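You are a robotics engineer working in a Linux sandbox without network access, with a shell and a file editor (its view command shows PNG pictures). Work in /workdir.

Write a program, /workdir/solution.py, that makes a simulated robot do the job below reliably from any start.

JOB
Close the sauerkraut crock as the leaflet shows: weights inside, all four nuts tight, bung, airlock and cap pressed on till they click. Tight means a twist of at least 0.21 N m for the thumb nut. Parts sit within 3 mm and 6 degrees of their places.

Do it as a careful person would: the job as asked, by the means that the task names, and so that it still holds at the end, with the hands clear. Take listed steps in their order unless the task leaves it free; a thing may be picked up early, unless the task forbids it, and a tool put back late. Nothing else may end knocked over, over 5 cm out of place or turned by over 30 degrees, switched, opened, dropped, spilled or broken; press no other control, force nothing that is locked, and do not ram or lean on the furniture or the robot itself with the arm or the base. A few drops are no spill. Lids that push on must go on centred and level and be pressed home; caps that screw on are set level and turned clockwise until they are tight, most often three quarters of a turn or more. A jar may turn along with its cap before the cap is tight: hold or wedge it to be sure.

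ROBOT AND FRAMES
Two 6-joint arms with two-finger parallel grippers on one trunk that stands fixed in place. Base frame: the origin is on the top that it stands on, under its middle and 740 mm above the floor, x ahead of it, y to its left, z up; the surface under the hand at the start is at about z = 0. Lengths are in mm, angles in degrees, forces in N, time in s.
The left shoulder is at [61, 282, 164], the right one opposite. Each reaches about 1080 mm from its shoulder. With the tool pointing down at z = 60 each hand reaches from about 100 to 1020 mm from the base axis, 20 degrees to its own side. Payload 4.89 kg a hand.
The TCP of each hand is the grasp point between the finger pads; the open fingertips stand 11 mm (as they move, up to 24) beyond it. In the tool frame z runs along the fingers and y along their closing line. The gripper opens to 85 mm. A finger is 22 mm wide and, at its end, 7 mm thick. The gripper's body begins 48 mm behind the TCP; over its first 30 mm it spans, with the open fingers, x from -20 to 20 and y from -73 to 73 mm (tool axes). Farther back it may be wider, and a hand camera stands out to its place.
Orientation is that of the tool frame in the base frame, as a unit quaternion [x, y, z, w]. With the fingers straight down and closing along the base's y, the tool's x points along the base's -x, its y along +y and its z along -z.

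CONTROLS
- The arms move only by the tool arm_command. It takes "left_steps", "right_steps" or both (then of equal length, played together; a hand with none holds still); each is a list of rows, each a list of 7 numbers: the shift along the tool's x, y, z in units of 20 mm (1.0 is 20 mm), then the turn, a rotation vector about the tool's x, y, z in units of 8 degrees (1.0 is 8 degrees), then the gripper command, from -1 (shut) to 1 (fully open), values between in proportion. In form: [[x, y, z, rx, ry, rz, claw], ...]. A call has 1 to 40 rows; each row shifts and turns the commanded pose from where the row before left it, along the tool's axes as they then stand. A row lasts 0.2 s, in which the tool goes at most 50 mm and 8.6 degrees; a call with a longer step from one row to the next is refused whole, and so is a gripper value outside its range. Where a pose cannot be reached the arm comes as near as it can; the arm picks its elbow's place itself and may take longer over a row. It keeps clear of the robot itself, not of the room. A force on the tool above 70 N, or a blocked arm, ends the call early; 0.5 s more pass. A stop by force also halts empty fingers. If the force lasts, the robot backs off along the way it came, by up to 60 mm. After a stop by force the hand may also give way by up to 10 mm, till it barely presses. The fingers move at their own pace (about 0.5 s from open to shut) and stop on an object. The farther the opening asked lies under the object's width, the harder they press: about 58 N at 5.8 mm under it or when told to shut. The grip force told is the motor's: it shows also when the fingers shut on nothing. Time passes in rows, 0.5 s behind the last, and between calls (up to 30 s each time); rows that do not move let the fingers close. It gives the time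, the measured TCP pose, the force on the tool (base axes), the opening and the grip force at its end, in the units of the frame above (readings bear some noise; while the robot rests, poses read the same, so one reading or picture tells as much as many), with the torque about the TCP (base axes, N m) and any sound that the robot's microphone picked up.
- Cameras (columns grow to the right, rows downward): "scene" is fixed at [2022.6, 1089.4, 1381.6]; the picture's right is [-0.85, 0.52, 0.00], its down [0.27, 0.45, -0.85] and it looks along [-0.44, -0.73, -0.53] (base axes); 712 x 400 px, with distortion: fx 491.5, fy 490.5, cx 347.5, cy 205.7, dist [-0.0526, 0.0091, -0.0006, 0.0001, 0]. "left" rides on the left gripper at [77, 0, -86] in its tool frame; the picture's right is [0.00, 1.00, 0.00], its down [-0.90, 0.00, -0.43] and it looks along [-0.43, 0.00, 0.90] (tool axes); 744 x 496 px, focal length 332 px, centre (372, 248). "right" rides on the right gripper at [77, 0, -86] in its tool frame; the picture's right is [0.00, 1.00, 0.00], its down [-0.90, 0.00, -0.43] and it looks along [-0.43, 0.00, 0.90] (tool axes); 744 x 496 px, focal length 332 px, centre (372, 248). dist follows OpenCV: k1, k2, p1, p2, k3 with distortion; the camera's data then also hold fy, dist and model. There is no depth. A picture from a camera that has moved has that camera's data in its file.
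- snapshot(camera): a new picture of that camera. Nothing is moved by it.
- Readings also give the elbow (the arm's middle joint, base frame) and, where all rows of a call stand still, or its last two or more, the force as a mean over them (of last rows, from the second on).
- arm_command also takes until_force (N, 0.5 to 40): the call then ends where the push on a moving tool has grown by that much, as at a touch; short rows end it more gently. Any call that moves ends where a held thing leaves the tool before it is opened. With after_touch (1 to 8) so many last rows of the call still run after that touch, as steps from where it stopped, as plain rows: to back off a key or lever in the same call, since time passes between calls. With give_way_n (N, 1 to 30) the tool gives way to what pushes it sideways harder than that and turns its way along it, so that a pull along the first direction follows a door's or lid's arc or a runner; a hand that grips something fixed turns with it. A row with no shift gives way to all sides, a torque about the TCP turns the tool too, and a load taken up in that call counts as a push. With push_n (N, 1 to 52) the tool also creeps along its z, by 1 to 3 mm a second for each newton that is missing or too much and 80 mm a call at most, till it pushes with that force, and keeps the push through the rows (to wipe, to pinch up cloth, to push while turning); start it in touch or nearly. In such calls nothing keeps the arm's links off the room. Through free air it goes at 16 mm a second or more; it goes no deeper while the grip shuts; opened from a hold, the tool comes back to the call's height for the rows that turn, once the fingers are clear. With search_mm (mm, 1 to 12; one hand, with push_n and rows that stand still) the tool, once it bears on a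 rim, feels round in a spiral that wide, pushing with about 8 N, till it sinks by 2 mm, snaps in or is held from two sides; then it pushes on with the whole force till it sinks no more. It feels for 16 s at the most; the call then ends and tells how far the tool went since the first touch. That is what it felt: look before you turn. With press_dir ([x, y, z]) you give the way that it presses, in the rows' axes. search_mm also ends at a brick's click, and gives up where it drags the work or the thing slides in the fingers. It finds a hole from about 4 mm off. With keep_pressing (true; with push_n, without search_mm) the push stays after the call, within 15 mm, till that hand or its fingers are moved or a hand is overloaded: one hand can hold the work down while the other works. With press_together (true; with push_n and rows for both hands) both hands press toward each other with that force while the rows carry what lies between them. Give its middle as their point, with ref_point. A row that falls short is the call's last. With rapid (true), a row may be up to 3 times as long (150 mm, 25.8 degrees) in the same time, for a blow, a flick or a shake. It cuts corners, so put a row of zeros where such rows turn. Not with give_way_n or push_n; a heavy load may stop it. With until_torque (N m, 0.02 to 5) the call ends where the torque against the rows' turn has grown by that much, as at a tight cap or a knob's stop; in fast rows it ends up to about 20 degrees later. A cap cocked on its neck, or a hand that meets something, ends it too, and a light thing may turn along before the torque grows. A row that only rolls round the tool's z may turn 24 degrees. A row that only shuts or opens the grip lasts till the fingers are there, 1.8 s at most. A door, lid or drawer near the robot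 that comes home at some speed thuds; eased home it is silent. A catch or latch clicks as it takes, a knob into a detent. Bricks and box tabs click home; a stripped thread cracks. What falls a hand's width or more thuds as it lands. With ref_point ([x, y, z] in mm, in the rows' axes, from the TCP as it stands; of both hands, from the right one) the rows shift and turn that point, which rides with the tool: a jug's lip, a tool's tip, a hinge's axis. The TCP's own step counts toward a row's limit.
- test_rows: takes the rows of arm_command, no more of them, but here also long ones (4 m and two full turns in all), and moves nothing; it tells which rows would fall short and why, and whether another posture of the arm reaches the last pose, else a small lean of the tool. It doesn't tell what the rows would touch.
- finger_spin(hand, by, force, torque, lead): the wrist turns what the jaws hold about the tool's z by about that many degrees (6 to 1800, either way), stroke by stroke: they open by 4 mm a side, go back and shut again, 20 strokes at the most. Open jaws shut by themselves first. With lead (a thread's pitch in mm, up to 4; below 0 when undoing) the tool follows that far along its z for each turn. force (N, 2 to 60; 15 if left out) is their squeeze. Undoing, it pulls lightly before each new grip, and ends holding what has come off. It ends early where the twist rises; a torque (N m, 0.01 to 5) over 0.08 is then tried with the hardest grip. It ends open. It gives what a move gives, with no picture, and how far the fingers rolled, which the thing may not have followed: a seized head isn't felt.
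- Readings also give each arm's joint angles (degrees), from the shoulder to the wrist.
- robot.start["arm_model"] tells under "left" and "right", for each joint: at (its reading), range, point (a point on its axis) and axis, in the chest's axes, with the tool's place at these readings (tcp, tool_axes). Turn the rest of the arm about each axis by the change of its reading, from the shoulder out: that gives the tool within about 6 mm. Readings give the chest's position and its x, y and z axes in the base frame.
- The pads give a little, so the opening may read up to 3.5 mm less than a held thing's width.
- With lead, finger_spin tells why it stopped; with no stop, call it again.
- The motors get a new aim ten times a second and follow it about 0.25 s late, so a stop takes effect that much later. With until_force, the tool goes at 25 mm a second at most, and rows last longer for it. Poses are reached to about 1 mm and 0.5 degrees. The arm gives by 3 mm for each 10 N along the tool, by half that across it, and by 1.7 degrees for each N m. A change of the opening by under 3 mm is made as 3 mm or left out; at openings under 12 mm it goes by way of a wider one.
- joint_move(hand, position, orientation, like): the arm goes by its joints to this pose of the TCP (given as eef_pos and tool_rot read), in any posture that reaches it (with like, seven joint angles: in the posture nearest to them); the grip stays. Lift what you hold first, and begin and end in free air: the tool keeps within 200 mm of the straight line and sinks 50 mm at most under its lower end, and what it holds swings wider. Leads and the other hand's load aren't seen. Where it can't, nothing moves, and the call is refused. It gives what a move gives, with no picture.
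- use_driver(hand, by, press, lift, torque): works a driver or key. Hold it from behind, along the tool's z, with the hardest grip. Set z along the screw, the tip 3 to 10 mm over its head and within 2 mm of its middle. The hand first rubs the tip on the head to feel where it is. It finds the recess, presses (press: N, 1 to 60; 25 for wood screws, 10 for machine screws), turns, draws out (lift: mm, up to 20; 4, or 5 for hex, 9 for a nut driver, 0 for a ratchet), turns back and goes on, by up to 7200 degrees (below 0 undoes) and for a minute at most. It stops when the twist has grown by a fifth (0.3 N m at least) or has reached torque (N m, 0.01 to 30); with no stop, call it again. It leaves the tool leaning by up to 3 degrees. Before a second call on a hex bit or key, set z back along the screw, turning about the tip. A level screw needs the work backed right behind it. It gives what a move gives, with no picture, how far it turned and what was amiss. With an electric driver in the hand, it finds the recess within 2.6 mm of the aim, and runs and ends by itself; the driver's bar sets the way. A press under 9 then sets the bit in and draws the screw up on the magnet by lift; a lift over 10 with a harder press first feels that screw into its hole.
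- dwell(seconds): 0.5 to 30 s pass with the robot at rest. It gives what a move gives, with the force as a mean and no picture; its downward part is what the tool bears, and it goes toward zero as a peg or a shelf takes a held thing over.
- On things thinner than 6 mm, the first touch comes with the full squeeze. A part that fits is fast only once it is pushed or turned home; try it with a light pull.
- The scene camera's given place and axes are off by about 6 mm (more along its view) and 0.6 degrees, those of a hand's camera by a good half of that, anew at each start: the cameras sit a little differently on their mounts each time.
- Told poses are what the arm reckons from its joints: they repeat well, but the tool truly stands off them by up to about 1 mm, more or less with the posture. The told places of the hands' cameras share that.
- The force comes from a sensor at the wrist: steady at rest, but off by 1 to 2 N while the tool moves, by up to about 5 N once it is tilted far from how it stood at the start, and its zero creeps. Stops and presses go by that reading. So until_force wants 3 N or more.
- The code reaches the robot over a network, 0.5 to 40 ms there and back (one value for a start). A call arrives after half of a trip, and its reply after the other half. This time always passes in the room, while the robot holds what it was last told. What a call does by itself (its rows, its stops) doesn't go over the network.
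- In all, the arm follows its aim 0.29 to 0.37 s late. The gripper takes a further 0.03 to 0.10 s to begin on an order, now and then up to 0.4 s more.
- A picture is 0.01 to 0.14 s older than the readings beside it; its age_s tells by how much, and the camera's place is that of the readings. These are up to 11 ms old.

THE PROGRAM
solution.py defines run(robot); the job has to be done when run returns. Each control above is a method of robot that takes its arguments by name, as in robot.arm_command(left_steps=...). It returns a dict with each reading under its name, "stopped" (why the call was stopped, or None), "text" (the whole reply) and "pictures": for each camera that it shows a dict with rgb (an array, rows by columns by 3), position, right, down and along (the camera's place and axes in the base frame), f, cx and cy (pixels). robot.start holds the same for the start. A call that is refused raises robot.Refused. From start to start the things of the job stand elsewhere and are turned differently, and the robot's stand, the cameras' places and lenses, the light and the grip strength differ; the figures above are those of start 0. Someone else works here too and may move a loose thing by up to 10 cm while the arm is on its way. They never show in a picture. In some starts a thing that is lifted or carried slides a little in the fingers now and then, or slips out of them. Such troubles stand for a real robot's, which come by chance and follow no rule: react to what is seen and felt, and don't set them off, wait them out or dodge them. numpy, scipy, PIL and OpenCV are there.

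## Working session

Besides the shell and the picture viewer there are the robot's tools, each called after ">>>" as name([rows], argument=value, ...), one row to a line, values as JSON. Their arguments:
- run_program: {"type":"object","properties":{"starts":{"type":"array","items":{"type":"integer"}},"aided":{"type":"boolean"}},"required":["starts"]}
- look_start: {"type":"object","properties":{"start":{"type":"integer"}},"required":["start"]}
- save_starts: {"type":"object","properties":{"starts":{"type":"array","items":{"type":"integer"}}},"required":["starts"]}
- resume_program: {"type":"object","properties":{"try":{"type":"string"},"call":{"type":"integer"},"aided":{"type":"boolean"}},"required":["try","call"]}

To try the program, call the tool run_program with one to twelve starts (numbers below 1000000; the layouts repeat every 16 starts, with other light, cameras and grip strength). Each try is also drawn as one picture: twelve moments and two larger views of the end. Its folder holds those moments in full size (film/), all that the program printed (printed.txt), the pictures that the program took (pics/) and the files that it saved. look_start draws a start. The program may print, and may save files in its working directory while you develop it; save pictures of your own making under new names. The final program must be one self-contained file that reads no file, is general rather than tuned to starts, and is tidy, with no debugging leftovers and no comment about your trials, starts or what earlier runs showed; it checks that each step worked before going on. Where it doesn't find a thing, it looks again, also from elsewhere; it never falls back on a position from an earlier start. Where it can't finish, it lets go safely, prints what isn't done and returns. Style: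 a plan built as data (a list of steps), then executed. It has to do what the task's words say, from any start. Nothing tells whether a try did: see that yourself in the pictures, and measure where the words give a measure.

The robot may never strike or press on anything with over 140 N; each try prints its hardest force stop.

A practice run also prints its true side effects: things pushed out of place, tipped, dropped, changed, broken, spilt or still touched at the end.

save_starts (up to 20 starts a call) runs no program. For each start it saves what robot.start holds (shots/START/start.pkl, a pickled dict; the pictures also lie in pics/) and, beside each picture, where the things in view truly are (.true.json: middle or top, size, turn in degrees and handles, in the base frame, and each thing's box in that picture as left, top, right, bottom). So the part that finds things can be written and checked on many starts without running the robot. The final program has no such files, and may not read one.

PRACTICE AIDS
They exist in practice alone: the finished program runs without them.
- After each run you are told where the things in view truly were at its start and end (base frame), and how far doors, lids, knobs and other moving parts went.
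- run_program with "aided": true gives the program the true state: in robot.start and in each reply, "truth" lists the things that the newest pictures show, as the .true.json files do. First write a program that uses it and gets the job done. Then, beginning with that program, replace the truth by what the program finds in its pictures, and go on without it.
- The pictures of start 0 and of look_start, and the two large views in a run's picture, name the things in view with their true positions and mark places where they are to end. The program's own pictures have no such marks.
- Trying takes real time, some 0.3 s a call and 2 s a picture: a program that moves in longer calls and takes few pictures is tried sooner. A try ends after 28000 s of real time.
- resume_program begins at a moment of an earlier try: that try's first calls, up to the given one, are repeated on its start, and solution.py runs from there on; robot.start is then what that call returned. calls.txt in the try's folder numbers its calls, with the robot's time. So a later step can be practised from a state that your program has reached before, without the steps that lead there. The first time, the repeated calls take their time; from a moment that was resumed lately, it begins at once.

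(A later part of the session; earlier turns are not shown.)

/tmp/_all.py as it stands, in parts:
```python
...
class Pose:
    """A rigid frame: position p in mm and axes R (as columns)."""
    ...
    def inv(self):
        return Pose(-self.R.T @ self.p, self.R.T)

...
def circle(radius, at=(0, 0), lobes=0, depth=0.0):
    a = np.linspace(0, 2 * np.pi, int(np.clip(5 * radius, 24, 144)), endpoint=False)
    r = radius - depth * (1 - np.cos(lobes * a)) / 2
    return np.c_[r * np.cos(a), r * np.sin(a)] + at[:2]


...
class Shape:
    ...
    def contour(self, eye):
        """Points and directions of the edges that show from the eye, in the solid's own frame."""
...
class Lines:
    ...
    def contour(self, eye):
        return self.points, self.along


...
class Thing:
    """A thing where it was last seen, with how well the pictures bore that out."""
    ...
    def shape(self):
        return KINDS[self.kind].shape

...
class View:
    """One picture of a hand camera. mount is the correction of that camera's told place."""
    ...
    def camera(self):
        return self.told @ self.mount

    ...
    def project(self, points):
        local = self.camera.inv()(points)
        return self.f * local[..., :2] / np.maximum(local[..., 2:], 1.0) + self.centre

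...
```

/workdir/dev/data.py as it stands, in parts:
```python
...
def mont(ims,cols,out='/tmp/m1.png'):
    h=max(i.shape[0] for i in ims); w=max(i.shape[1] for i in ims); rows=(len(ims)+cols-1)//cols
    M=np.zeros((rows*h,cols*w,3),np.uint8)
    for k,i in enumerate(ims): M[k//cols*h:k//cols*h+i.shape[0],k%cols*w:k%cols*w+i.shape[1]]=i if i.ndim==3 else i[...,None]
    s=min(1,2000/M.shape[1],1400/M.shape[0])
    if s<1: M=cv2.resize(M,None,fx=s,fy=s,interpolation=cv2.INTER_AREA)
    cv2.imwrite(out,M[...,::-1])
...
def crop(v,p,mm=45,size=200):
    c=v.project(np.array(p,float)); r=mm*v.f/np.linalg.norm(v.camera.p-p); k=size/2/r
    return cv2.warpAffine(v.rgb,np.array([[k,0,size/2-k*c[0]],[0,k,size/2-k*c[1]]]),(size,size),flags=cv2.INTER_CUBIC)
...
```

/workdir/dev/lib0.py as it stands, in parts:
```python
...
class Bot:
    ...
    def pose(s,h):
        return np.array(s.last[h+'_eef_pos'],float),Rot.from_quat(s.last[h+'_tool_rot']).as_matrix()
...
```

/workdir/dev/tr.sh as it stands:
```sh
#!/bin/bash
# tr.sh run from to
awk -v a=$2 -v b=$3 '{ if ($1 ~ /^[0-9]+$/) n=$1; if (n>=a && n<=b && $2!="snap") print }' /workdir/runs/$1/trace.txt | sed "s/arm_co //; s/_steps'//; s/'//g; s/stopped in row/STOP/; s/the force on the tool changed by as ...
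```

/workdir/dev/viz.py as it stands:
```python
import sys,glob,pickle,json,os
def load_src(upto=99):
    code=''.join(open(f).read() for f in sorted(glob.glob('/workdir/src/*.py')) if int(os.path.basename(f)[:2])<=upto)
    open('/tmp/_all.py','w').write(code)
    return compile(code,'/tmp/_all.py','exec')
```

```bash
cd /workdir; dev/tr.sh 018_start0 352 374; echo ...; dev/tr.sh 018_start0 398 436; echo ...;  dev/tr.sh 018_start0 460 472; echo ...; dev/tr.sh 018_start0 536 546
```

```text
352 t=1268.1 {left: 1} p=[585.6,105.0,179.5] w=42.7 g=0.1 [-0.2,-0.6,0.1] 
353 t=1269.5 {left: 4} p=[585.3,104.9,249.2] w=42.7 g=0.0 [0.1,0.1,-0.7] 
==== step 10 at call 353
>> press the bung into the lid
354 t=1275.7 {left: 14} p=[444.8,202.2,215.9] w=42.7 g=0.1 [0.4,-0.4,-0.5] 
355 t=1276.8 {left: 1} p=[444.8,202.2,215.7] w=85.2 g=0.2 [0.2,-0.5,-0.5] 
357 t=1281.6 {left: 21,uf: 8} p=[444.9,202.2,112.8] w=85.2 g=0.0 [-0.3,-0.3,-0.3] 
359 t=1283.1 {left: 1} p=[445.6,201.7,111.8] w=85.2 g=0.2 [0.2,-0.4,-0.4] 
360 t=1284.3 {left: 1} p=[445.7,201.7,111.8] w=42.5 g=0.0 [0.1,-0.4,0.0] 
361 t=1288.5 {left: 18,uf: 5} p=[446.0,202.1,41.5] w=42.5 g=0.0 [0.2,-0.2,-0.3] 
362 t=1289.5 {left: 1} p=[446.0,202.1,41.9] w=29.5 g=7.5 [0.0,-0.1,0.9] 
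363 t=1291.5 {left: 7} p=[445.5,202.2,111.6] w=29.3 g=7.7 [0.1,-0.1,-1.2] 
      T rubber bung [445.0,203.0,85.0] yaw 22.0 tilt 0 z [74.0,97.0]
364 t=1294.7 {left: 12} p=[555.6,29.0,258.9] w=29.3 g=8.2 [-0.2,0.2,-0.5] 
      T rubber bung [556.0,29.0,233.0] yaw 52.0 tilt 0 z [221.0,244.0]
366 t=1295.9 {left: 3} p=[526.0,49.1,221.5] w=29.3 g=7.9 [0.0,-0.6,-0.3] 
      T rubber bung [526.0,49.0,195.0] yaw 52.0 tilt 0 z [184.0,207.0]
>>   in hand [-1.9  0.9  1.6  0.8  0.1  0. ] (0.54)
368 t=1296.9 {left: 1} p=[523.2,48.5,221.2] w=29.3 g=7.5 [0.3,0.2,-0.7] 
      T rubber bung [524.0,49.0,195.0] yaw 52.0 tilt 1 z [183.0,207.0]
369 t=1298.8 {left: 6,uf: 4} p=[522.2,48.6,206.1] w=31.7 g=25.1 [0.1,-0.4,-0.3] 
      T rubber bung [523.0,49.0,180.0] yaw 52.0 tilt 1 z [168.0,192.0]
370 t=1300.1 {left: 7,uf: 4} p=[522.5,48.2,202.8] w=31.7 g=24.6 [0.4,-1.0,-0.4] STOP 4 (left hand): touch
      T rubber bung [523.0,49.0,177.0] yaw 52.0 tilt 1 z [165.0,189.0]
371 t=1303.3 {left: 8,push_n: 8,search_mm: 3} p=[524.0,47.0,192.8] w=31.7 g=24.1 [-0.3,-0.1,1.6] the left tool went since the first touch: [0.7,-0.6,-7.5] | STOP 8 (left 
      T rubber bung [524.0,48.0,167.0] yaw 52.0 tilt 1 z [155.0,179.0]
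>>   touch at -5.2
>>   setback: the bung does not go to its place
372 t=1305.5 {left: 8} p=[443.9,201.2,232.3] w=31.7 g=25.1 [0.3,0.0,-0.7] 
      T rubber bung [444.0,201.0,206.0] yaw 22.0 tilt 1 z [195.0,218.0]
373 t=1311.1 {left: 25,uf: 5} p=[444.8,201.5,110.4] w=31.7 g=24.6 [-0.1,-0.3,-0.4] 
374 t=1316.6 {left: 25,uf: 4} p=[444.9,201.4,41.6] w=31.7 g=25.2 [-0.1,-0.2,0.5] STOP 25 (left hand): touch
...
399 t=1368.4 {right: 12} p=[523.7,-5.9,244.1] w=85.2 g=0.1 [0.6,0.8,0.2] 
401 t=1371.5 {right: 12} p=[628.2,-1.5,268.5] w=85.2 g=0.0 [0.4,1.0,0.3] 
403 t=1391.8 {right: 24} p=[287.7,-312.2,648.1] w=85.2 g=0.0 [0.4,0.9,0.4] 
404 t=1395.4 {left: 15} p=[444.8,201.5,204.1] w=85.2 g=0.0 [-0.1,0.1,-0.3] 
406 t=1399.9 {left: 19,uf: 8} p=[445.7,201.8,110.9] w=85.2 g=0.0 [0.2,-0.2,-0.5] 
408 t=1401.3 {left: 1} p=[445.0,200.9,111.8] w=85.2 g=0.0 [-0.2,-0.2,-0.1] 
409 t=1402.5 {left: 1} p=[445.1,200.9,111.8] w=42.0 g=0.0 [-0.3,-0.2,-0.1] 
410 t=1406.7 {left: 18,uf: 5} p=[445.1,200.6,41.5] w=42.0 g=0.1 [0.0,-0.3,0.1] 
411 t=1407.7 {left: 1} p=[445.1,200.6,41.9] w=28.8 g=10.2 [-0.5,0.2,0.1] 
412 t=1410.0 {left: 8} p=[444.5,200.8,112.2] w=28.8 g=10.0 [-0.1,0.0,-1.0] 
      T rubber bung [444.0,201.0,86.0] yaw 22.0 tilt 0 z [74.0,97.0]
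413 t=1413.1 {left: 12} p=[560.0,39.0,261.0] w=28.8 g=9.6 [0.2,0.1,-0.5] 
      T rubber bung [559.0,39.0,235.0] yaw 67.0 tilt 0 z [223.0,246.0]
415 t=1414.3 {left: 3} p=[525.1,49.2,221.4] w=28.8 g=9.8 [0.4,-0.3,-0.1] 
>>   in hand [-1.8 -0.1  2.  -0.1 -0.   0. ] (0.52)
417 t=1415.4 {left: 1} p=[523.4,48.0,221.3] w=28.8 g=9.7 [0.4,-0.3,-0.3] 
418 t=1417.0 {left: 5,uf: 4} p=[523.5,47.8,206.5] w=31.7 g=23.1 [-0.4,-0.6,-0.1] 
419 t=1418.8 {left: 7,uf: 4} p=[524.2,47.5,199.3] w=31.7 g=23.2 [0.6,-0.3,-0.7] STOP 6 (left hand): touch
      T rubber bung [524.0,48.0,173.0] yaw 67.0 tilt 1 z [161.0,185.0]
>>   touch at 0.9
420 t=1419.8 {left: 1} p=[523.2,48.2,199.5] w=41.5 g=0.1 [0.3,-0.1,-1.0] 
421 t=1421.6 {left: 6} p=[522.9,48.4,269.8] w=41.5 g=0.1 [0.1,-0.1,-0.3] 
422 t=1422.8 {left: 1} p=[522.9,48.4,269.7] w=85.2 g=0.0 [0.1,-0.1,-0.6] 
424 t=1426.5 {left: 15} p=[522.5,36.3,255.5] w=85.2 g=0.0 [-0.2,0.0,0.4] 
>>   bung: off by [0.1 0.1 1.8] mm,tilted 0.4,turned 0.0 degrees (0.81)
426 t=1430.9 {left: 17} p=[524.0,46.9,251.8] w=85.2 g=0.1 [-0.1,-0.3,-0.3] 
428 t=1431.7 {left: 1,uf: 8} p=[524.1,46.7,250.8] w=85.2 g=0.0 [-0.2,-0.1,-0.6] 
430 t=1432.8 {left: 1} p=[523.7,48.1,251.7] w=85.2 g=0.1 [0.1,-0.3,-0.7] 
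431 t=1434.0 {left: 1} p=[523.8,48.3,251.5] w=12.5 g=0.0 [0.6,-0.2,0.0] 
432 t=1438.3 {left: 18,uf: 4} p=[524.4,48.0,202.2] w=12.5 g=0.1 [0.1,0.1,0.3] STOP 18 (left hand): touch
433 t=1440.6 {left: 8,push_n: 25} p=[524.5,48.1,200.9] w=12.5 g=0.6 [-4.2,2.2,24.9] heard: snap
>>   pushed 25: -5.0 snaps 1
434 t=1442.0 {left: 4} p=[522.9,47.5,263.1] w=12.5 g=0.2 [0.2,0.3,-0.8] 
>>   setback: the left arm was held up
435 t=1445.8 {left: 16} p=[287.5,308.9,649.4] w=12.5 g=0.0 [0.3,-0.1,-0.5] 
436 t=1447.0 {left: 1} p=[287.6,308.9,649.2] w=85.2 g=0.0 [0.0,-0.1,-0.6] 
...
461 t=1505.3 {right: 15} p=[523.8,49.3,250.6] w=85.2 g=0.1 [1.6,1.0,0.9] 
463 t=1506.2 {right: 1,uf: 8} p=[524.3,47.8,251.3] w=85.2 g=0.0 [1.3,0.9,0.6] 
465 t=1507.2 {right: 1} p=[523.7,48.2,250.1] w=85.2 g=0.0 [1.4,0.6,0.4] 
466 t=1508.6 {right: 1} p=[523.7,48.2,250.1] w=12.0 g=0.1 [0.6,1.5,0.8] 
467 t=1513.0 {right: 18,uf: 4} p=[523.8,48.2,201.5] w=12.0 g=0.1 [0.8,2.2,1.3] STOP 18 (right hand): touch
468 t=1515.2 {right: 8,push_n: 25} p=[523.7,48.3,201.4] w=12.0 g=0.0 [-3.8,-2.1,26.3] 
>>   pushed 25: -4.5 snaps 0
469 t=1517.4 {right: 8,push_n: 38} p=[523.6,48.4,201.3] w=12.0 g=1.2 [-6.2,-3.5,38.7] 
>>   pushed 38: -4.6 snaps 0
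470 t=1519.6 {right: 8,push_n: 52} p=[523.5,48.4,201.3] w=12.0 g=1.6 [-6.7,-2.8,52.9] 
>>   pushed 52: -4.6 snaps 0
471 t=1521.0 {right: 4} p=[524.3,47.8,250.9] w=12.0 g=0.1 [1.2,1.7,0.2] 
>>   setback: the right arm was held up
472 t=1525.1 {right: 17} p=[288.4,-307.8,651.5] w=12.0 g=0.0 [1.5,1.6,0.5] 
...
537 t=1666.6 {right: 1,uf: 8} p=[524.2,48.0,251.3] w=85.2 g=0.1 [1.2,0.3,0.9] 
539 t=1667.5 {right: 1} p=[523.9,48.1,250.5] w=85.2 g=0.0 [1.4,1.3,1.7] 
540 t=1668.8 {right: 1} p=[523.9,48.2,250.4] w=12.5 g=0.1 [1.3,1.2,1.3] 
541 t=1673.1 {right: 18,uf: 4} p=[524.0,48.2,201.3] w=12.5 g=0.1 [0.8,1.3,2.3] STOP 18 (right hand): touch
542 t=1675.3 {right: 8,push_n: 25} p=[523.7,48.5,201.2] w=12.5 g=1.0 [-3.7,-2.4,24.8] 
>>   pushed 25: -4.7 snaps 0
543 t=1677.5 {right: 8,push_n: 38} p=[523.7,48.6,201.1] w=12.7 g=2.1 [-5.9,-4.1,37.8] 
>>   pushed 38: -4.8 snaps 0
544 t=1679.2 {right: 8,push_n: 52} p=[523.5,48.7,201.6] w=12.0 g=0.1 [1.4,0.6,4.2] | STOP 6 (right hand): the force on the tool passed its limit at 71 N (the readings are
>>   pushed 52: -4.3 snaps 0
545 t=1680.6 {right: 4} p=[524.0,48.4,275.9] w=12.0 g=0.0 [1.0,0.6,0.7] 
>>   setback: the bung did not click
546 t=1684.7 {right: 17} p=[289.2,-309.8,647.8] w=12.0 g=0.1 [1.2,2.1,0.7] 
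>> FAILED sim 1685 real 2720 calls 546
```

```bash
cd /workdir; export OMP_NUM_THREADS=1
cat >> dev/data.py <<'E'
def run_views(run):
    out={}
    for n,side,told,mount,tool,w,held in pickle.load(open(f'/workdir/runs/{run}/views.pkl','rb')):
        f=f'/workdir/runs/{run}/pics/{n:03d}_{side}.png'
        if not os.path.exists(f): continue
        def mk(f=f,told=told,mount=mount,tool=tool,w=w,held=held,side=side):
            R=told[1]; v=View(dict(rgb=cv2.imread(f)[...,::-1],position=told[0],right=R[:,0],down=R[:,1],along=R[:,2],f=332.,cx=372,cy=248),Pose(*mount),Pose(*tool),w)
            v.side=side; v.held=held and Thing(held[0],v.tool@Pose(*held[1]).inv()); return v
        mk.held=held and held[0]; out[n]=mk
    return out
def big(v,things,p,mm=30,size=480,cols=((0,255,0),(255,0,0))):
    c=v.project(np.array(p,float)); r=mm*v.f/np.linalg.norm(v.camera.p-p); k=size/2/r
    im=np.ascontiguousarray(crop(v,p,mm,size))
    for t,col in zip(things,cols):
        pts,_=t.shape.contour(t.pose.inv()(v.camera.p)); P=t.pose(pts)
        for u in (v.project(P)-c)*k+size/2: cv2.circle(im,(int(round(u[0])),int(round(u[1]))),1,col,-1)
    return im
E
ls runs/018_start0/pics | wc -l; ls runs/018_start0/pics | tail -3
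cat > /tmp/t.py <<'E'
exec(open('/workdir/dev/data.py').read())
ims=[]
for run,ns in (('018_start13',(161,199)),('018_start2',(163,290))):
    V=run_views(run)
    for n in ns:
        v=V[n](); im=big(v,[v.held],v.held.middle,24); raw=big(v,[],v.held.middle,24)
        g=lambda i:np.uint8(255*(i/255.)**0.6)
        ims+=[g(raw),g(im)]
mont(ims,4)
E
python3 /tmp/t.py
```

```text
302
587_right.png
589_right.json
589_right.pngTraceback (most recent call last):
  File "/tmp/t.py", line 6, in <module>
    v=V[n](); im=big(v,[v.held],v.held.middle,24); raw=big(v,[],v.held.middle,24)
      ~^^^
KeyError: 161
```

View /tmp/m1.png

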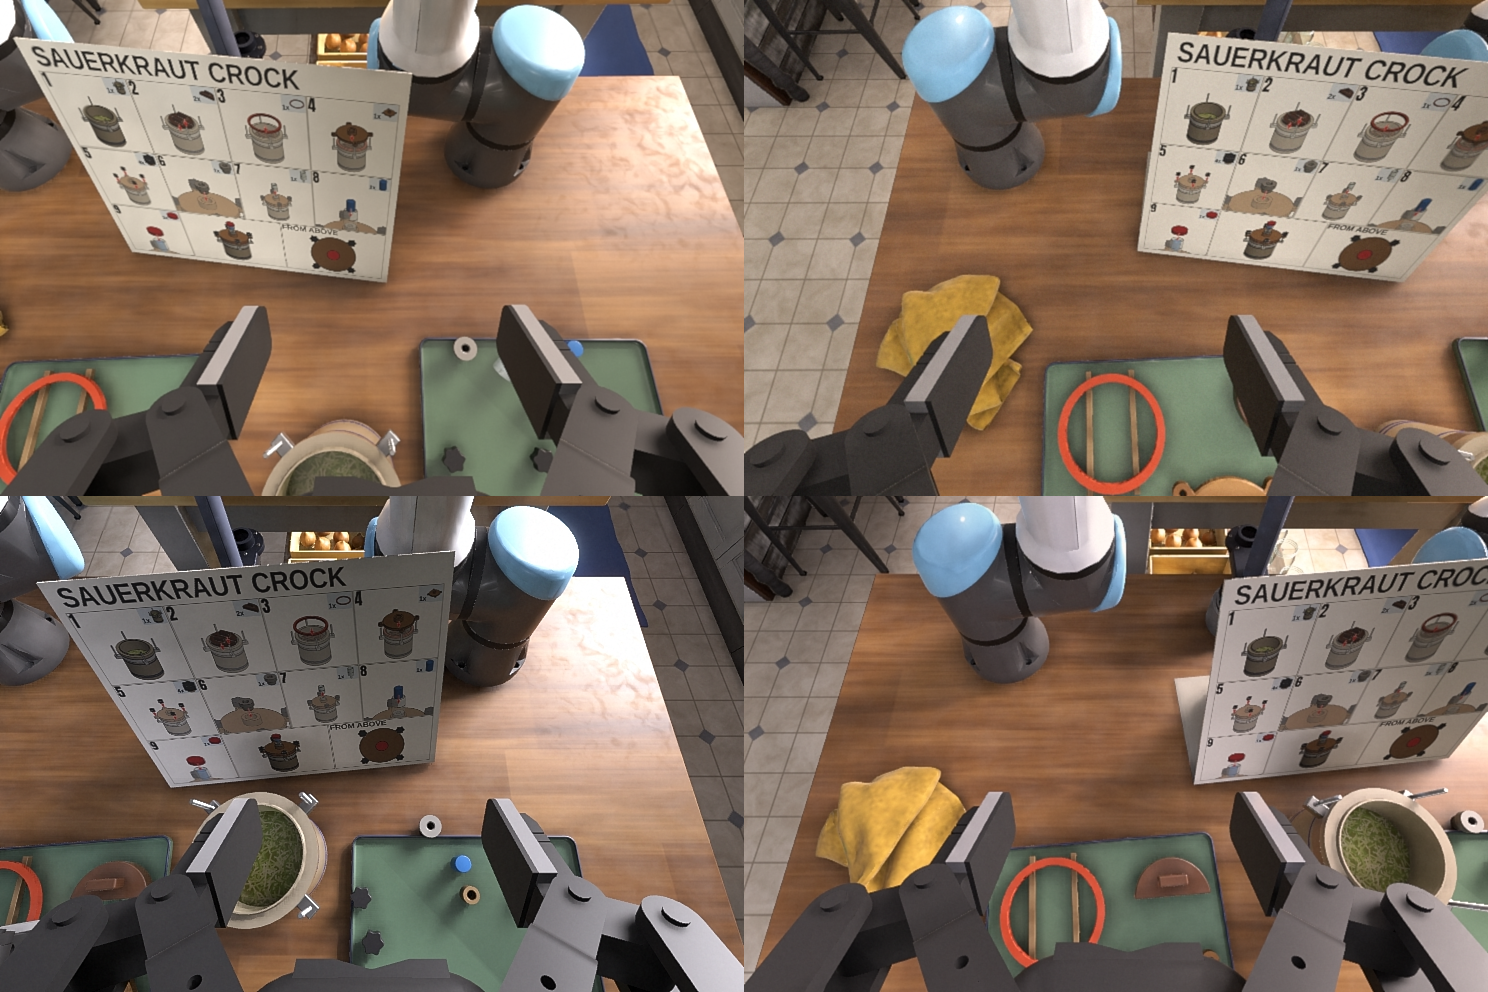

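```bash
cd /workdir; ls; ls runs | tail -8; wc -l src/*.py; cat src/10_geometry.py src/20_shapes.py src/30_parts.py
```

```text
dev
pics
runs
shots
solution.py
src
src_v0
start0
017_start0
017_start13
017_start2
017_start9
018_start0
018_start13
018_start2
018_start9
   98 src/10_geometry.py
  136 src/20_shapes.py
  153 src/30_parts.py
  167 src/40_fit.py
  151 src/45_find.py
  195 src/50_arm.py
  129 src/60_room.py
  389 src/70_job.py
   47 src/80_plan.py
 1465 total
import functools
import itertools
import operator
import re
from dataclasses import dataclass

import cv2
import numpy as np
from scipy import fft, ndimage
from scipy.spatial import cKDTree, distance
from scipy.spatial.transform import Rotation

# ---------------------------------------------------------------- geometry

X, Y, Z = np.eye(3)
first_of, score_of = operator.itemgetter(0), operator.attrgetter("score")


def unit(v):
    return v / np.maximum(np.linalg.norm(v, axis=-1, keepdims=True), 1e-12)


def turn(axis, degrees=1.0):
    """Rotation matrix of the rotation vector axis * degrees."""
    return Rotation.from_rotvec(np.radians(degrees) * np.asarray(axis, float)).as_matrix()


def rotvec(matrix):
    return np.degrees(Rotation.from_matrix(matrix).as_rotvec())


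def angle(a, b):
    return float(np.degrees(np.arctan2(np.linalg.norm(np.cross(a, b)), np.dot(a, b))))


def swing(a, b):
    """The smallest rotation that takes direction a to direction b."""
    axis = np.cross(a, b)
    if np.linalg.norm(axis) < 1e-9:
        axis = np.cross(a, X if abs(a[0]) < 0.9 else Y)
    return turn(unit(axis), angle(a, b))


def wrap(degrees, period=360.0):
    return (degrees + period / 2) % period - period / 2


def heading(degrees):
    return turn(Z, degrees)[:, 0]


class Pose:
    """A rigid frame: position p in mm and axes R (as columns)."""

    def __init__(self, p=(0, 0, 0), R=np.eye(3)):
        self.p, self.R = np.array(p, float), np.array(R, float)

    def __matmul__(self, other):
        return Pose(self.p + self.R @ other.p, self.R @ other.R)

    def __call__(self, points):
        return np.asarray(points, float) @ self.R.T + self.p

    def inv(self):
        return Pose(-self.R.T @ self.p, self.R.T)

    def shifted(self, by):
        return Pose(self.p + by, self.R)

    def nudged(self, twist):
        """Shifted by twist[:3] (mm) and turned about its own origin by twist[3:] (degrees)."""
        return Pose(self.p + twist[:3], turn(twist[3:]) @ self.R)

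    def twist_to(self, other):
        return np.r_[other.p - self.p, rotvec(other.R @ self.R.T)]

    @property
    def axis(self):
        return self.R[:, 2]

    @property
    def yaw(self):
        return float(np.degrees(np.arctan2(self.R[1, 0], self.R[0, 0])))

    @property
    def tilt(self):
        return angle(self.axis, Z)


def alike(a, b, within):
    """Whether two poses differ by less than so many mm and degrees."""
    return np.abs(a.twist_to(b)).max() < within


def upright(x, y, z, yaw=0.0):
    return Pose((x, y, z), turn(Z, yaw))


# ---------------------------------------------------------------- shapes

def circle(radius, at=(0, 0), lobes=0, depth=0.0):
    a = np.linspace(0, 2 * np.pi, int(np.clip(5 * radius, 24, 144)), endpoint=False)
    r = radius - depth * (1 - np.cos(lobes * a)) / 2
    return np.c_[r * np.cos(a), r * np.sin(a)] + at[:2]


def polygon(corners, step=1.5):
    corners = np.asarray(corners, float)
    sides = []
    for a, b in zip(corners, np.roll(corners, -1, 0)):
        n = max(1, round(np.linalg.norm(b - a) / step))
        sides.append(a + (np.arange(n)[:, None] + 0.5) / n * (b - a))
    return np.vstack(sides)


def box(x0, x1, y0, y1, yaw=0.0, step=1.5):
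    return polygon([(x0, y0), (x1, y0), (x1, y1), (x0, y1)], step) @ turn(Z, yaw)[:2, :2].T


def half_disc(radius, gap):
    a = np.linspace(np.arcsin(gap / radius), np.pi - np.arcsin(gap / radius), 100)
    return polygon(np.c_[radius * np.cos(a), radius * np.sin(a)])


def stack(outline, heights):
    return np.vstack([np.c_[outline, np.full(len(outline), z)] for z in heights])


class Shape:
    """A solid made of upright prisms (outline, foot, top), less holes bored from above."""

    CELL = 0.5

    def __init__(self, prisms, holes=()):
        reach = max(np.abs(outline).max() for outline, _, _ in prisms) + 2
        self.half = int(reach / self.CELL)
        self.foot = np.full((2 * self.half + 1,) * 2, np.inf, np.float32)
        self.top = -self.foot
        for outline, z0, z1 in prisms:
            cells = self._cells(outline)
            self.foot[cells] = np.minimum(self.foot[cells], z0)
            self.top[cells] = np.maximum(self.top[cells], z1)
        for outline, z0, _ in holes:
            self.top[self._cells(outline)] = z0
        self.core = cv2.dilate(self.foot, np.ones((3, 3))) + 0.2, cv2.erode(self.top, np.ones((3, 3))) - 0.2
        self.walls = [self._wall(*p) for p in prisms] + [self._wall(o[::-1], a, b) for o, a, b in holes]
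        self.rims = np.concatenate([self._rim(wall, end) for wall in self.walls for end in (0, 1)], axis=1)
        self.pieces = [stack(outline, heights) for outline, *heights in prisms]
        self.bounds = np.array([np.vstack(self.pieces).min(0), np.vstack(self.pieces).max(0)])
        tops = np.concatenate([self._rim(wall, 1) for wall in self.walls], axis=1)
        self.crown = tops[:, ~self.hides(tops[0], 1e4 * Z)]
        cells = 6 * np.argwhere((self.top > self.foot)[::6, ::6])
        self.skin = np.vstack([np.c_[(cells - self.half) * self.CELL, self.top[tuple(cells.T)]]]
                              + [stack(o, np.linspace(z0, z1, 2 + int((z1 - z0) / 3))) for o, z0, z1 in (*prisms, *holes)])
        self.middle = self.skin.mean(0)

    def _cells(self, outline):
        mask = np.zeros(self.foot.shape, np.uint8)
        cv2.fillPoly(mask, [np.int32((outline[:, ::-1] / self.CELL + self.half) * 16)], 1, shift=4)
        return mask > 0

    @staticmethod
    def _wall(outline, z0, z1):
        along = unit(np.roll(outline, -1, 0) - np.roll(outline, 1, 0))
        flat = np.zeros(len(outline))
        return np.c_[outline, flat], np.c_[along, flat], np.c_[along[:, 1], -along[:, 0], flat], z0, z1

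    def _rim(self, wall, end):
        points, along, out, *heights = wall
        points = points + heights[end] * Z
        within = points + (0.2 - 0.4 * end) * Z
        free = self.inside(within - 0.8 * out) & ~self.inside(within + 0.8 * out)
        return np.array([points[free], along[free]])

    def inside(self, points, well=False):
        foot, top = self.core if well else (self.foot, self.top)
        cell = np.clip(np.rint(points[..., :2] / self.CELL) + self.half, 0, 2 * self.half).astype(int)
        cell, z = (cell[..., 0], cell[..., 1]), points[..., 2]
        return (z > foot[cell]) & (z < top[cell])

    def hides(self, points, eye):
        """Whether the solid stands between each point and the eye, both in its own frame."""
        ray = unit(eye - points) + 1e-9
        cuts = (self.bounds[:, None] - points) / ray
        near = np.maximum(cuts.min(0).max(1), 1.0)
        far = np.minimum(cuts.max(0).min(1), np.linalg.norm(eye - points, axis=1))
        hit = near < far
        steps = near[hit, None] + (far - near)[hit, None] * np.linspace(0, 1, 40) ** 1.5
        hit[hit] = self.inside(points[hit, None] + steps[..., None] * ray[hit, None], well=True).any(1)
        return hit

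    def contour(self, eye):
        """Points and directions of the edges that show from the eye, in the solid's own frame."""
        points, along = [self.rims[0]], [self.rims[1]]
        for outline, _, out, z0, z1 in self.walls:
            facing = ((eye - outline) * out).sum(1) > 0
            ends = np.flatnonzero(facing != np.roll(facing, 1))
            heights = np.arange(z0 + 1, z1 - 0.5, 1.2)[:, None, None]
            side, outward = outline[ends] + heights * Z, 0.8 * out[ends]
            points.append(side[~self.inside(side + outward) & self.inside(side - outward)])
            along.append(np.tile(Z, (len(points[-1]), 1)))
        points, along = np.vstack(points), np.vstack(along)
        shown = ~self.hides(points, eye) & (np.abs((unit(eye - points) * along).sum(1)) < 0.97)
        return points[shown], along[shown]


class Lines:
    """Straight edges that always show, given by their ends."""

    def __init__(self, ends, step):
        ends = np.array(ends, float)
        counts = [2 + int(np.linalg.norm(b - a) / step) for a, b in ends]
        self.points = np.vstack([np.linspace(a, b, n) for (a, b), n in zip(ends, counts)])
        self.along = np.repeat(unit(ends[:, 1] - ends[:, 0]), counts, axis=0)

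    def contour(self, eye):
        return self.points, self.along


class Board(Lines):
    """A sloping sheet, given by the (x, z) of its foot and of its top."""

    def __init__(self, foot, top, half_width):
        corners = [(x, side * half_width, z) for (x, z), side in zip((foot, foot, top, top), (-1, 1, 1, -1))]
        super().__init__(list(zip(corners, np.roll(corners, -1, 0))), 4.0)
        self.crown = np.array([self.points, unit(self.along * [1, 1, 0])])
        self.crown[0, :, 2] = np.where(self.points[:, 2] > (foot[1] + top[1]) / 2, top[1], foot[1])
        self.skin = np.linspace(np.linspace(*corners[:2], 70), np.linspace(*corners[:1:-1], 70), 50).reshape(-1, 3)
        self.pieces, self.middle = [np.array(corners, float)], self.points.mean(0)

    def hides(self, points, eye):
        return np.zeros(len(points), bool)


# ---------------------------------------------------------------- the things on the table

TABLE = np.array([(90.0, -640.0), (760.0, 680.0)])
TRAY_FLOOR, SLATS = 4.0, 8.0
LABEL_HEIGHTS = (48, 66)
STUD_YAWS = (45, 225, 135, 315)
STUDS = [84.0 * heading(yaw) for yaw in STUD_YAWS]


@dataclass(frozen=True)
class Grip:
    """Where the pads take a part: they close across width, and reach down to one of the heights lows on it."""
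    width: float
    lows: tuple
    leans: tuple = (0, 15, 30, 45, 60, 90)
    offset: float = 0.0
    spins: int = 12
    squeeze: float = 0.0

    @property
    def opening(self):
        return self.width + 10


@dataclass(frozen=True)
class Kind:
    """A kind of thing. It looks the same after a turn by period; rests are the tilts at which it can lie."""
    shape: object
    count: int = 1
    period: float = 0.0
    colour: str = ""
    rests: tuple = (0,)
    grip: Grip = None


KINDS = {
    "crock": Kind(Shape([(circle(65.5), 0, 120.5), (circle(72), 120.5, 130.3), (circle(58), 130.3, 134.3)]
                        + [(box(60, 91.3, -7.7, 7.7, yaw), 101, 111.5) for yaw in STUD_YAWS]
                        + [(circle(3, at), 111.5, 160) for at in STUDS], [(circle(56), 88, 134.3)]), period=90),
    "leaflet": Kind(Board((96, 5), (-56, 266), 210), period=360),
    "tray": Kind(Shape([(box(-164.5, 164.5, -159.5, 159.5, step=4), 0, 12)],
                       [(box(-160, 160, -155, 155, step=4), TRAY_FLOOR, 12)]), count=2, period=180),
    "stand": Kind(Shape([(circle(11), 0, 22)], [(circle(6), 0, 22)])),
    "weight": Kind(Shape([(half_disc(52.8, 2.2), 0, 17), (box(-19.7, 19.7, 16.3, 29.7), 17, 35)]),
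                   count=2, period=360, grip=Grip(14, (21,), (0, 15), offset=23, spins=1)),
    "gasket": Kind(Shape([(circle(71), 0, 7)], [(circle(60.7), 0, 7)]), grip=Grip(11, (1.5,), (0, 15), offset=66, spins=24)),
    "lid": Kind(Shape([(circle(73.2), 0, 12), (circle(20.8), 12, 30)] + [(circle(12, at), 0, 12) for at in STUDS]
                      + [(box(70, 80, -10.5, 10.5, yaw), 0, 12) for yaw in STUD_YAWS],
                      [(circle(12.1), 0, 30)] + [(circle(4, at), 0, 12) for at in STUDS]),
                period=90, grip=Grip(42, (15,), (0, 15, 30))),
    "cap": Kind(Shape([(circle(20.4), 0, 11.5)]), colour="red", rests=(0, 90), grip=Grip(41, (2.5,), (0, 15, 30, 45))),
    "float": Kind(Shape([(circle(11), 0, 31)]), colour="blue", rests=(0, 90), grip=Grip(22, (23,))),
    "nut": Kind(Shape([(circle(7.5), 0, 7), (circle(14.8, lobes=6, depth=2.6), 7, 19.5)]), count=4, period=60,
                colour="dark", rests=(0, 43, 90, 180), grip=Grip(30, (8,))),
    "cup": Kind(Shape([(circle(4.5), 0, 21), (circle(13), 21, 24.5), (circle(17), 24.5, 74.5)], [(circle(15.2), 26, 74.5)]),
                colour="pale", rests=(90, 0), grip=Grip(34, (42, 30, 18))),
    "bung": Kind(Shape([(circle(11), 0, 13), (circle(16), 13, 23)], [(circle(5.2), 0, 23)]),
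                 colour="pale", rests=(0, 68, 180), grip=Grip(32, (14,), squeeze=28)),
}


@dataclass(eq=False)
class Thing:
    """A thing where it was last seen, with how well the pictures bore that out."""
    kind: str
    pose: Pose
    score: float = 1.0

    @property
    def shape(self):
        return KINDS[self.kind].shape

    @property
    def body(self):
        return self.shape, self.pose

    @property
    def middle(self):
        return self.pose(self.shape.middle)


def gap(a, b):
    """The distance between the middles of two things, seen from above."""
    return np.linalg.norm((a.middle - b.middle)[:2])


def floor_under(point, things):
    """The height of the table or tray under a point."""
    trays = [thing for thing in things if thing.kind == "tray"]
    return TRAY_FLOOR * any(tray.shape.inside(tray.pose.inv()(np.r_[point[:2], 1.0])) for tray in trays)


def lying(shape, tilt, azimuth, at, floor):
    """The pose of a shape that rests on the floor with its middle over a point."""
    R = turn(Z, azimuth) @ turn(Y, tilt)
    lowest = (np.vstack(shape.pieces) @ R[2]).min()
    return Pose(np.r_[at[:2] - (R @ shape.middle)[:2], floor - lowest], R)


# ---------------------------------------------------------------- the gripper

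FULL_OPENING, PAD_HALF = 85.0, 11.0
PAD_EDGES = Lines([[(x0, side * y0, z0), (x1, side * y1, z1)] for side in (1, -1) for x0, y0, z0, x1, y1, z1 in (
    (11, 43.74, -24, 11, 43.74, 4), (11, 48.94, -24, 11, 48.94, 4), (11, 44.5, 6.8, 11, 48, 6.8),
    (11, 44.5, -27, 11, 48, -27), (-10.4, 42.2, -24, -10.4, 42.2, 4), (-5, 42.2, 9.7, 5, 42.2, 9.7))], 0.6)
SIDEWAYS = Pose(R=np.array([Y, Z, X]).T)


def finger_reach(width):
    """How far the fingertips stand beyond the TCP at this opening."""
    return np.sqrt(57.0 ** 2 - (width / 2 - 5.5) ** 2) - 32.6


@functools.cache
def gripper_shape(width):
    """What of the gripper can hide things from its camera; its frame in the tool's is SIDEWAYS."""
    half, tip = width / 2, finger_reach(width)
    prisms = [(polygon([(-42, -110), (42, -110), (42, -80), (20, -46), (-20, -46), (-42, -80)]), -21, 21)]
    link = [(half - 2, tip - 36), (half + 28, tip - 36), (76, -76), (4, -76)]
    for side in (1, -1):
        prisms += [(box(half - 0.5, half + 8.5, tip - 38, tip + 1) * [side, 1], -12, 12),
                   (box(half + 7, half + 16, tip - 40, tip - 6) * [side, 1], -8, 8),
                   (polygon(link) * [side, 1], -20, 20)]
    return Shape(prisms)


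@functools.cache
def gripper_balls(width):
    """Balls (x, y, z, radius) in the tool frame that cover the gripper, from its fingertips back."""
    half, tip = width / 2, finger_reach(width)
    balls = [(x, side * (half + y), tip - 2, 2) for x in (-9, 0, 9) for y in (2, 5.5) for side in (1, -1)]
    for side in (1, -1):
        balls += [(x, side * (half + 4), tip - z, 4.5) for x in (-7, 0, 7) for z in (8, 15, 22, 30)]
        balls += [(0, side * (half + 9), tip - z, 8) for z in (14, 22, 30)]
        for x in (-7, 7):
            balls += list(np.linspace((x, side * (half + 10), tip - 43, 13), (x, side * 12, -78, 13), 4))
            balls += list(np.linspace((x, side * (half + 22), tip - 49, 11), (x, side * 62, -74, 11), 5))
        balls += [(0, side * 22, -86, 23)]
    balls += [(0, 0, -68, 25), (0, 0, -118, 47), (0, 0, -140, 46), (0, 0, -165, 46), (0, 0, -190, 46)]
    balls += [(-43, 0, -93, 24), (-43, 0, -112, 24), (81, 0, -99, 29), (55, 0, -113, 17)]
    return np.array(balls, float)


def load_balls(part, hold):
    """Points of a held part in the tool's frame, as balls without a radius."""
    points = hold.inv()(part.shape.skin[::len(part.shape.skin) // 90])
    return np.c_[points, np.zeros(len(points))]


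def placed(balls, pose):
    return np.c_[pose(balls[:, :3]), balls[:, 3]]
```

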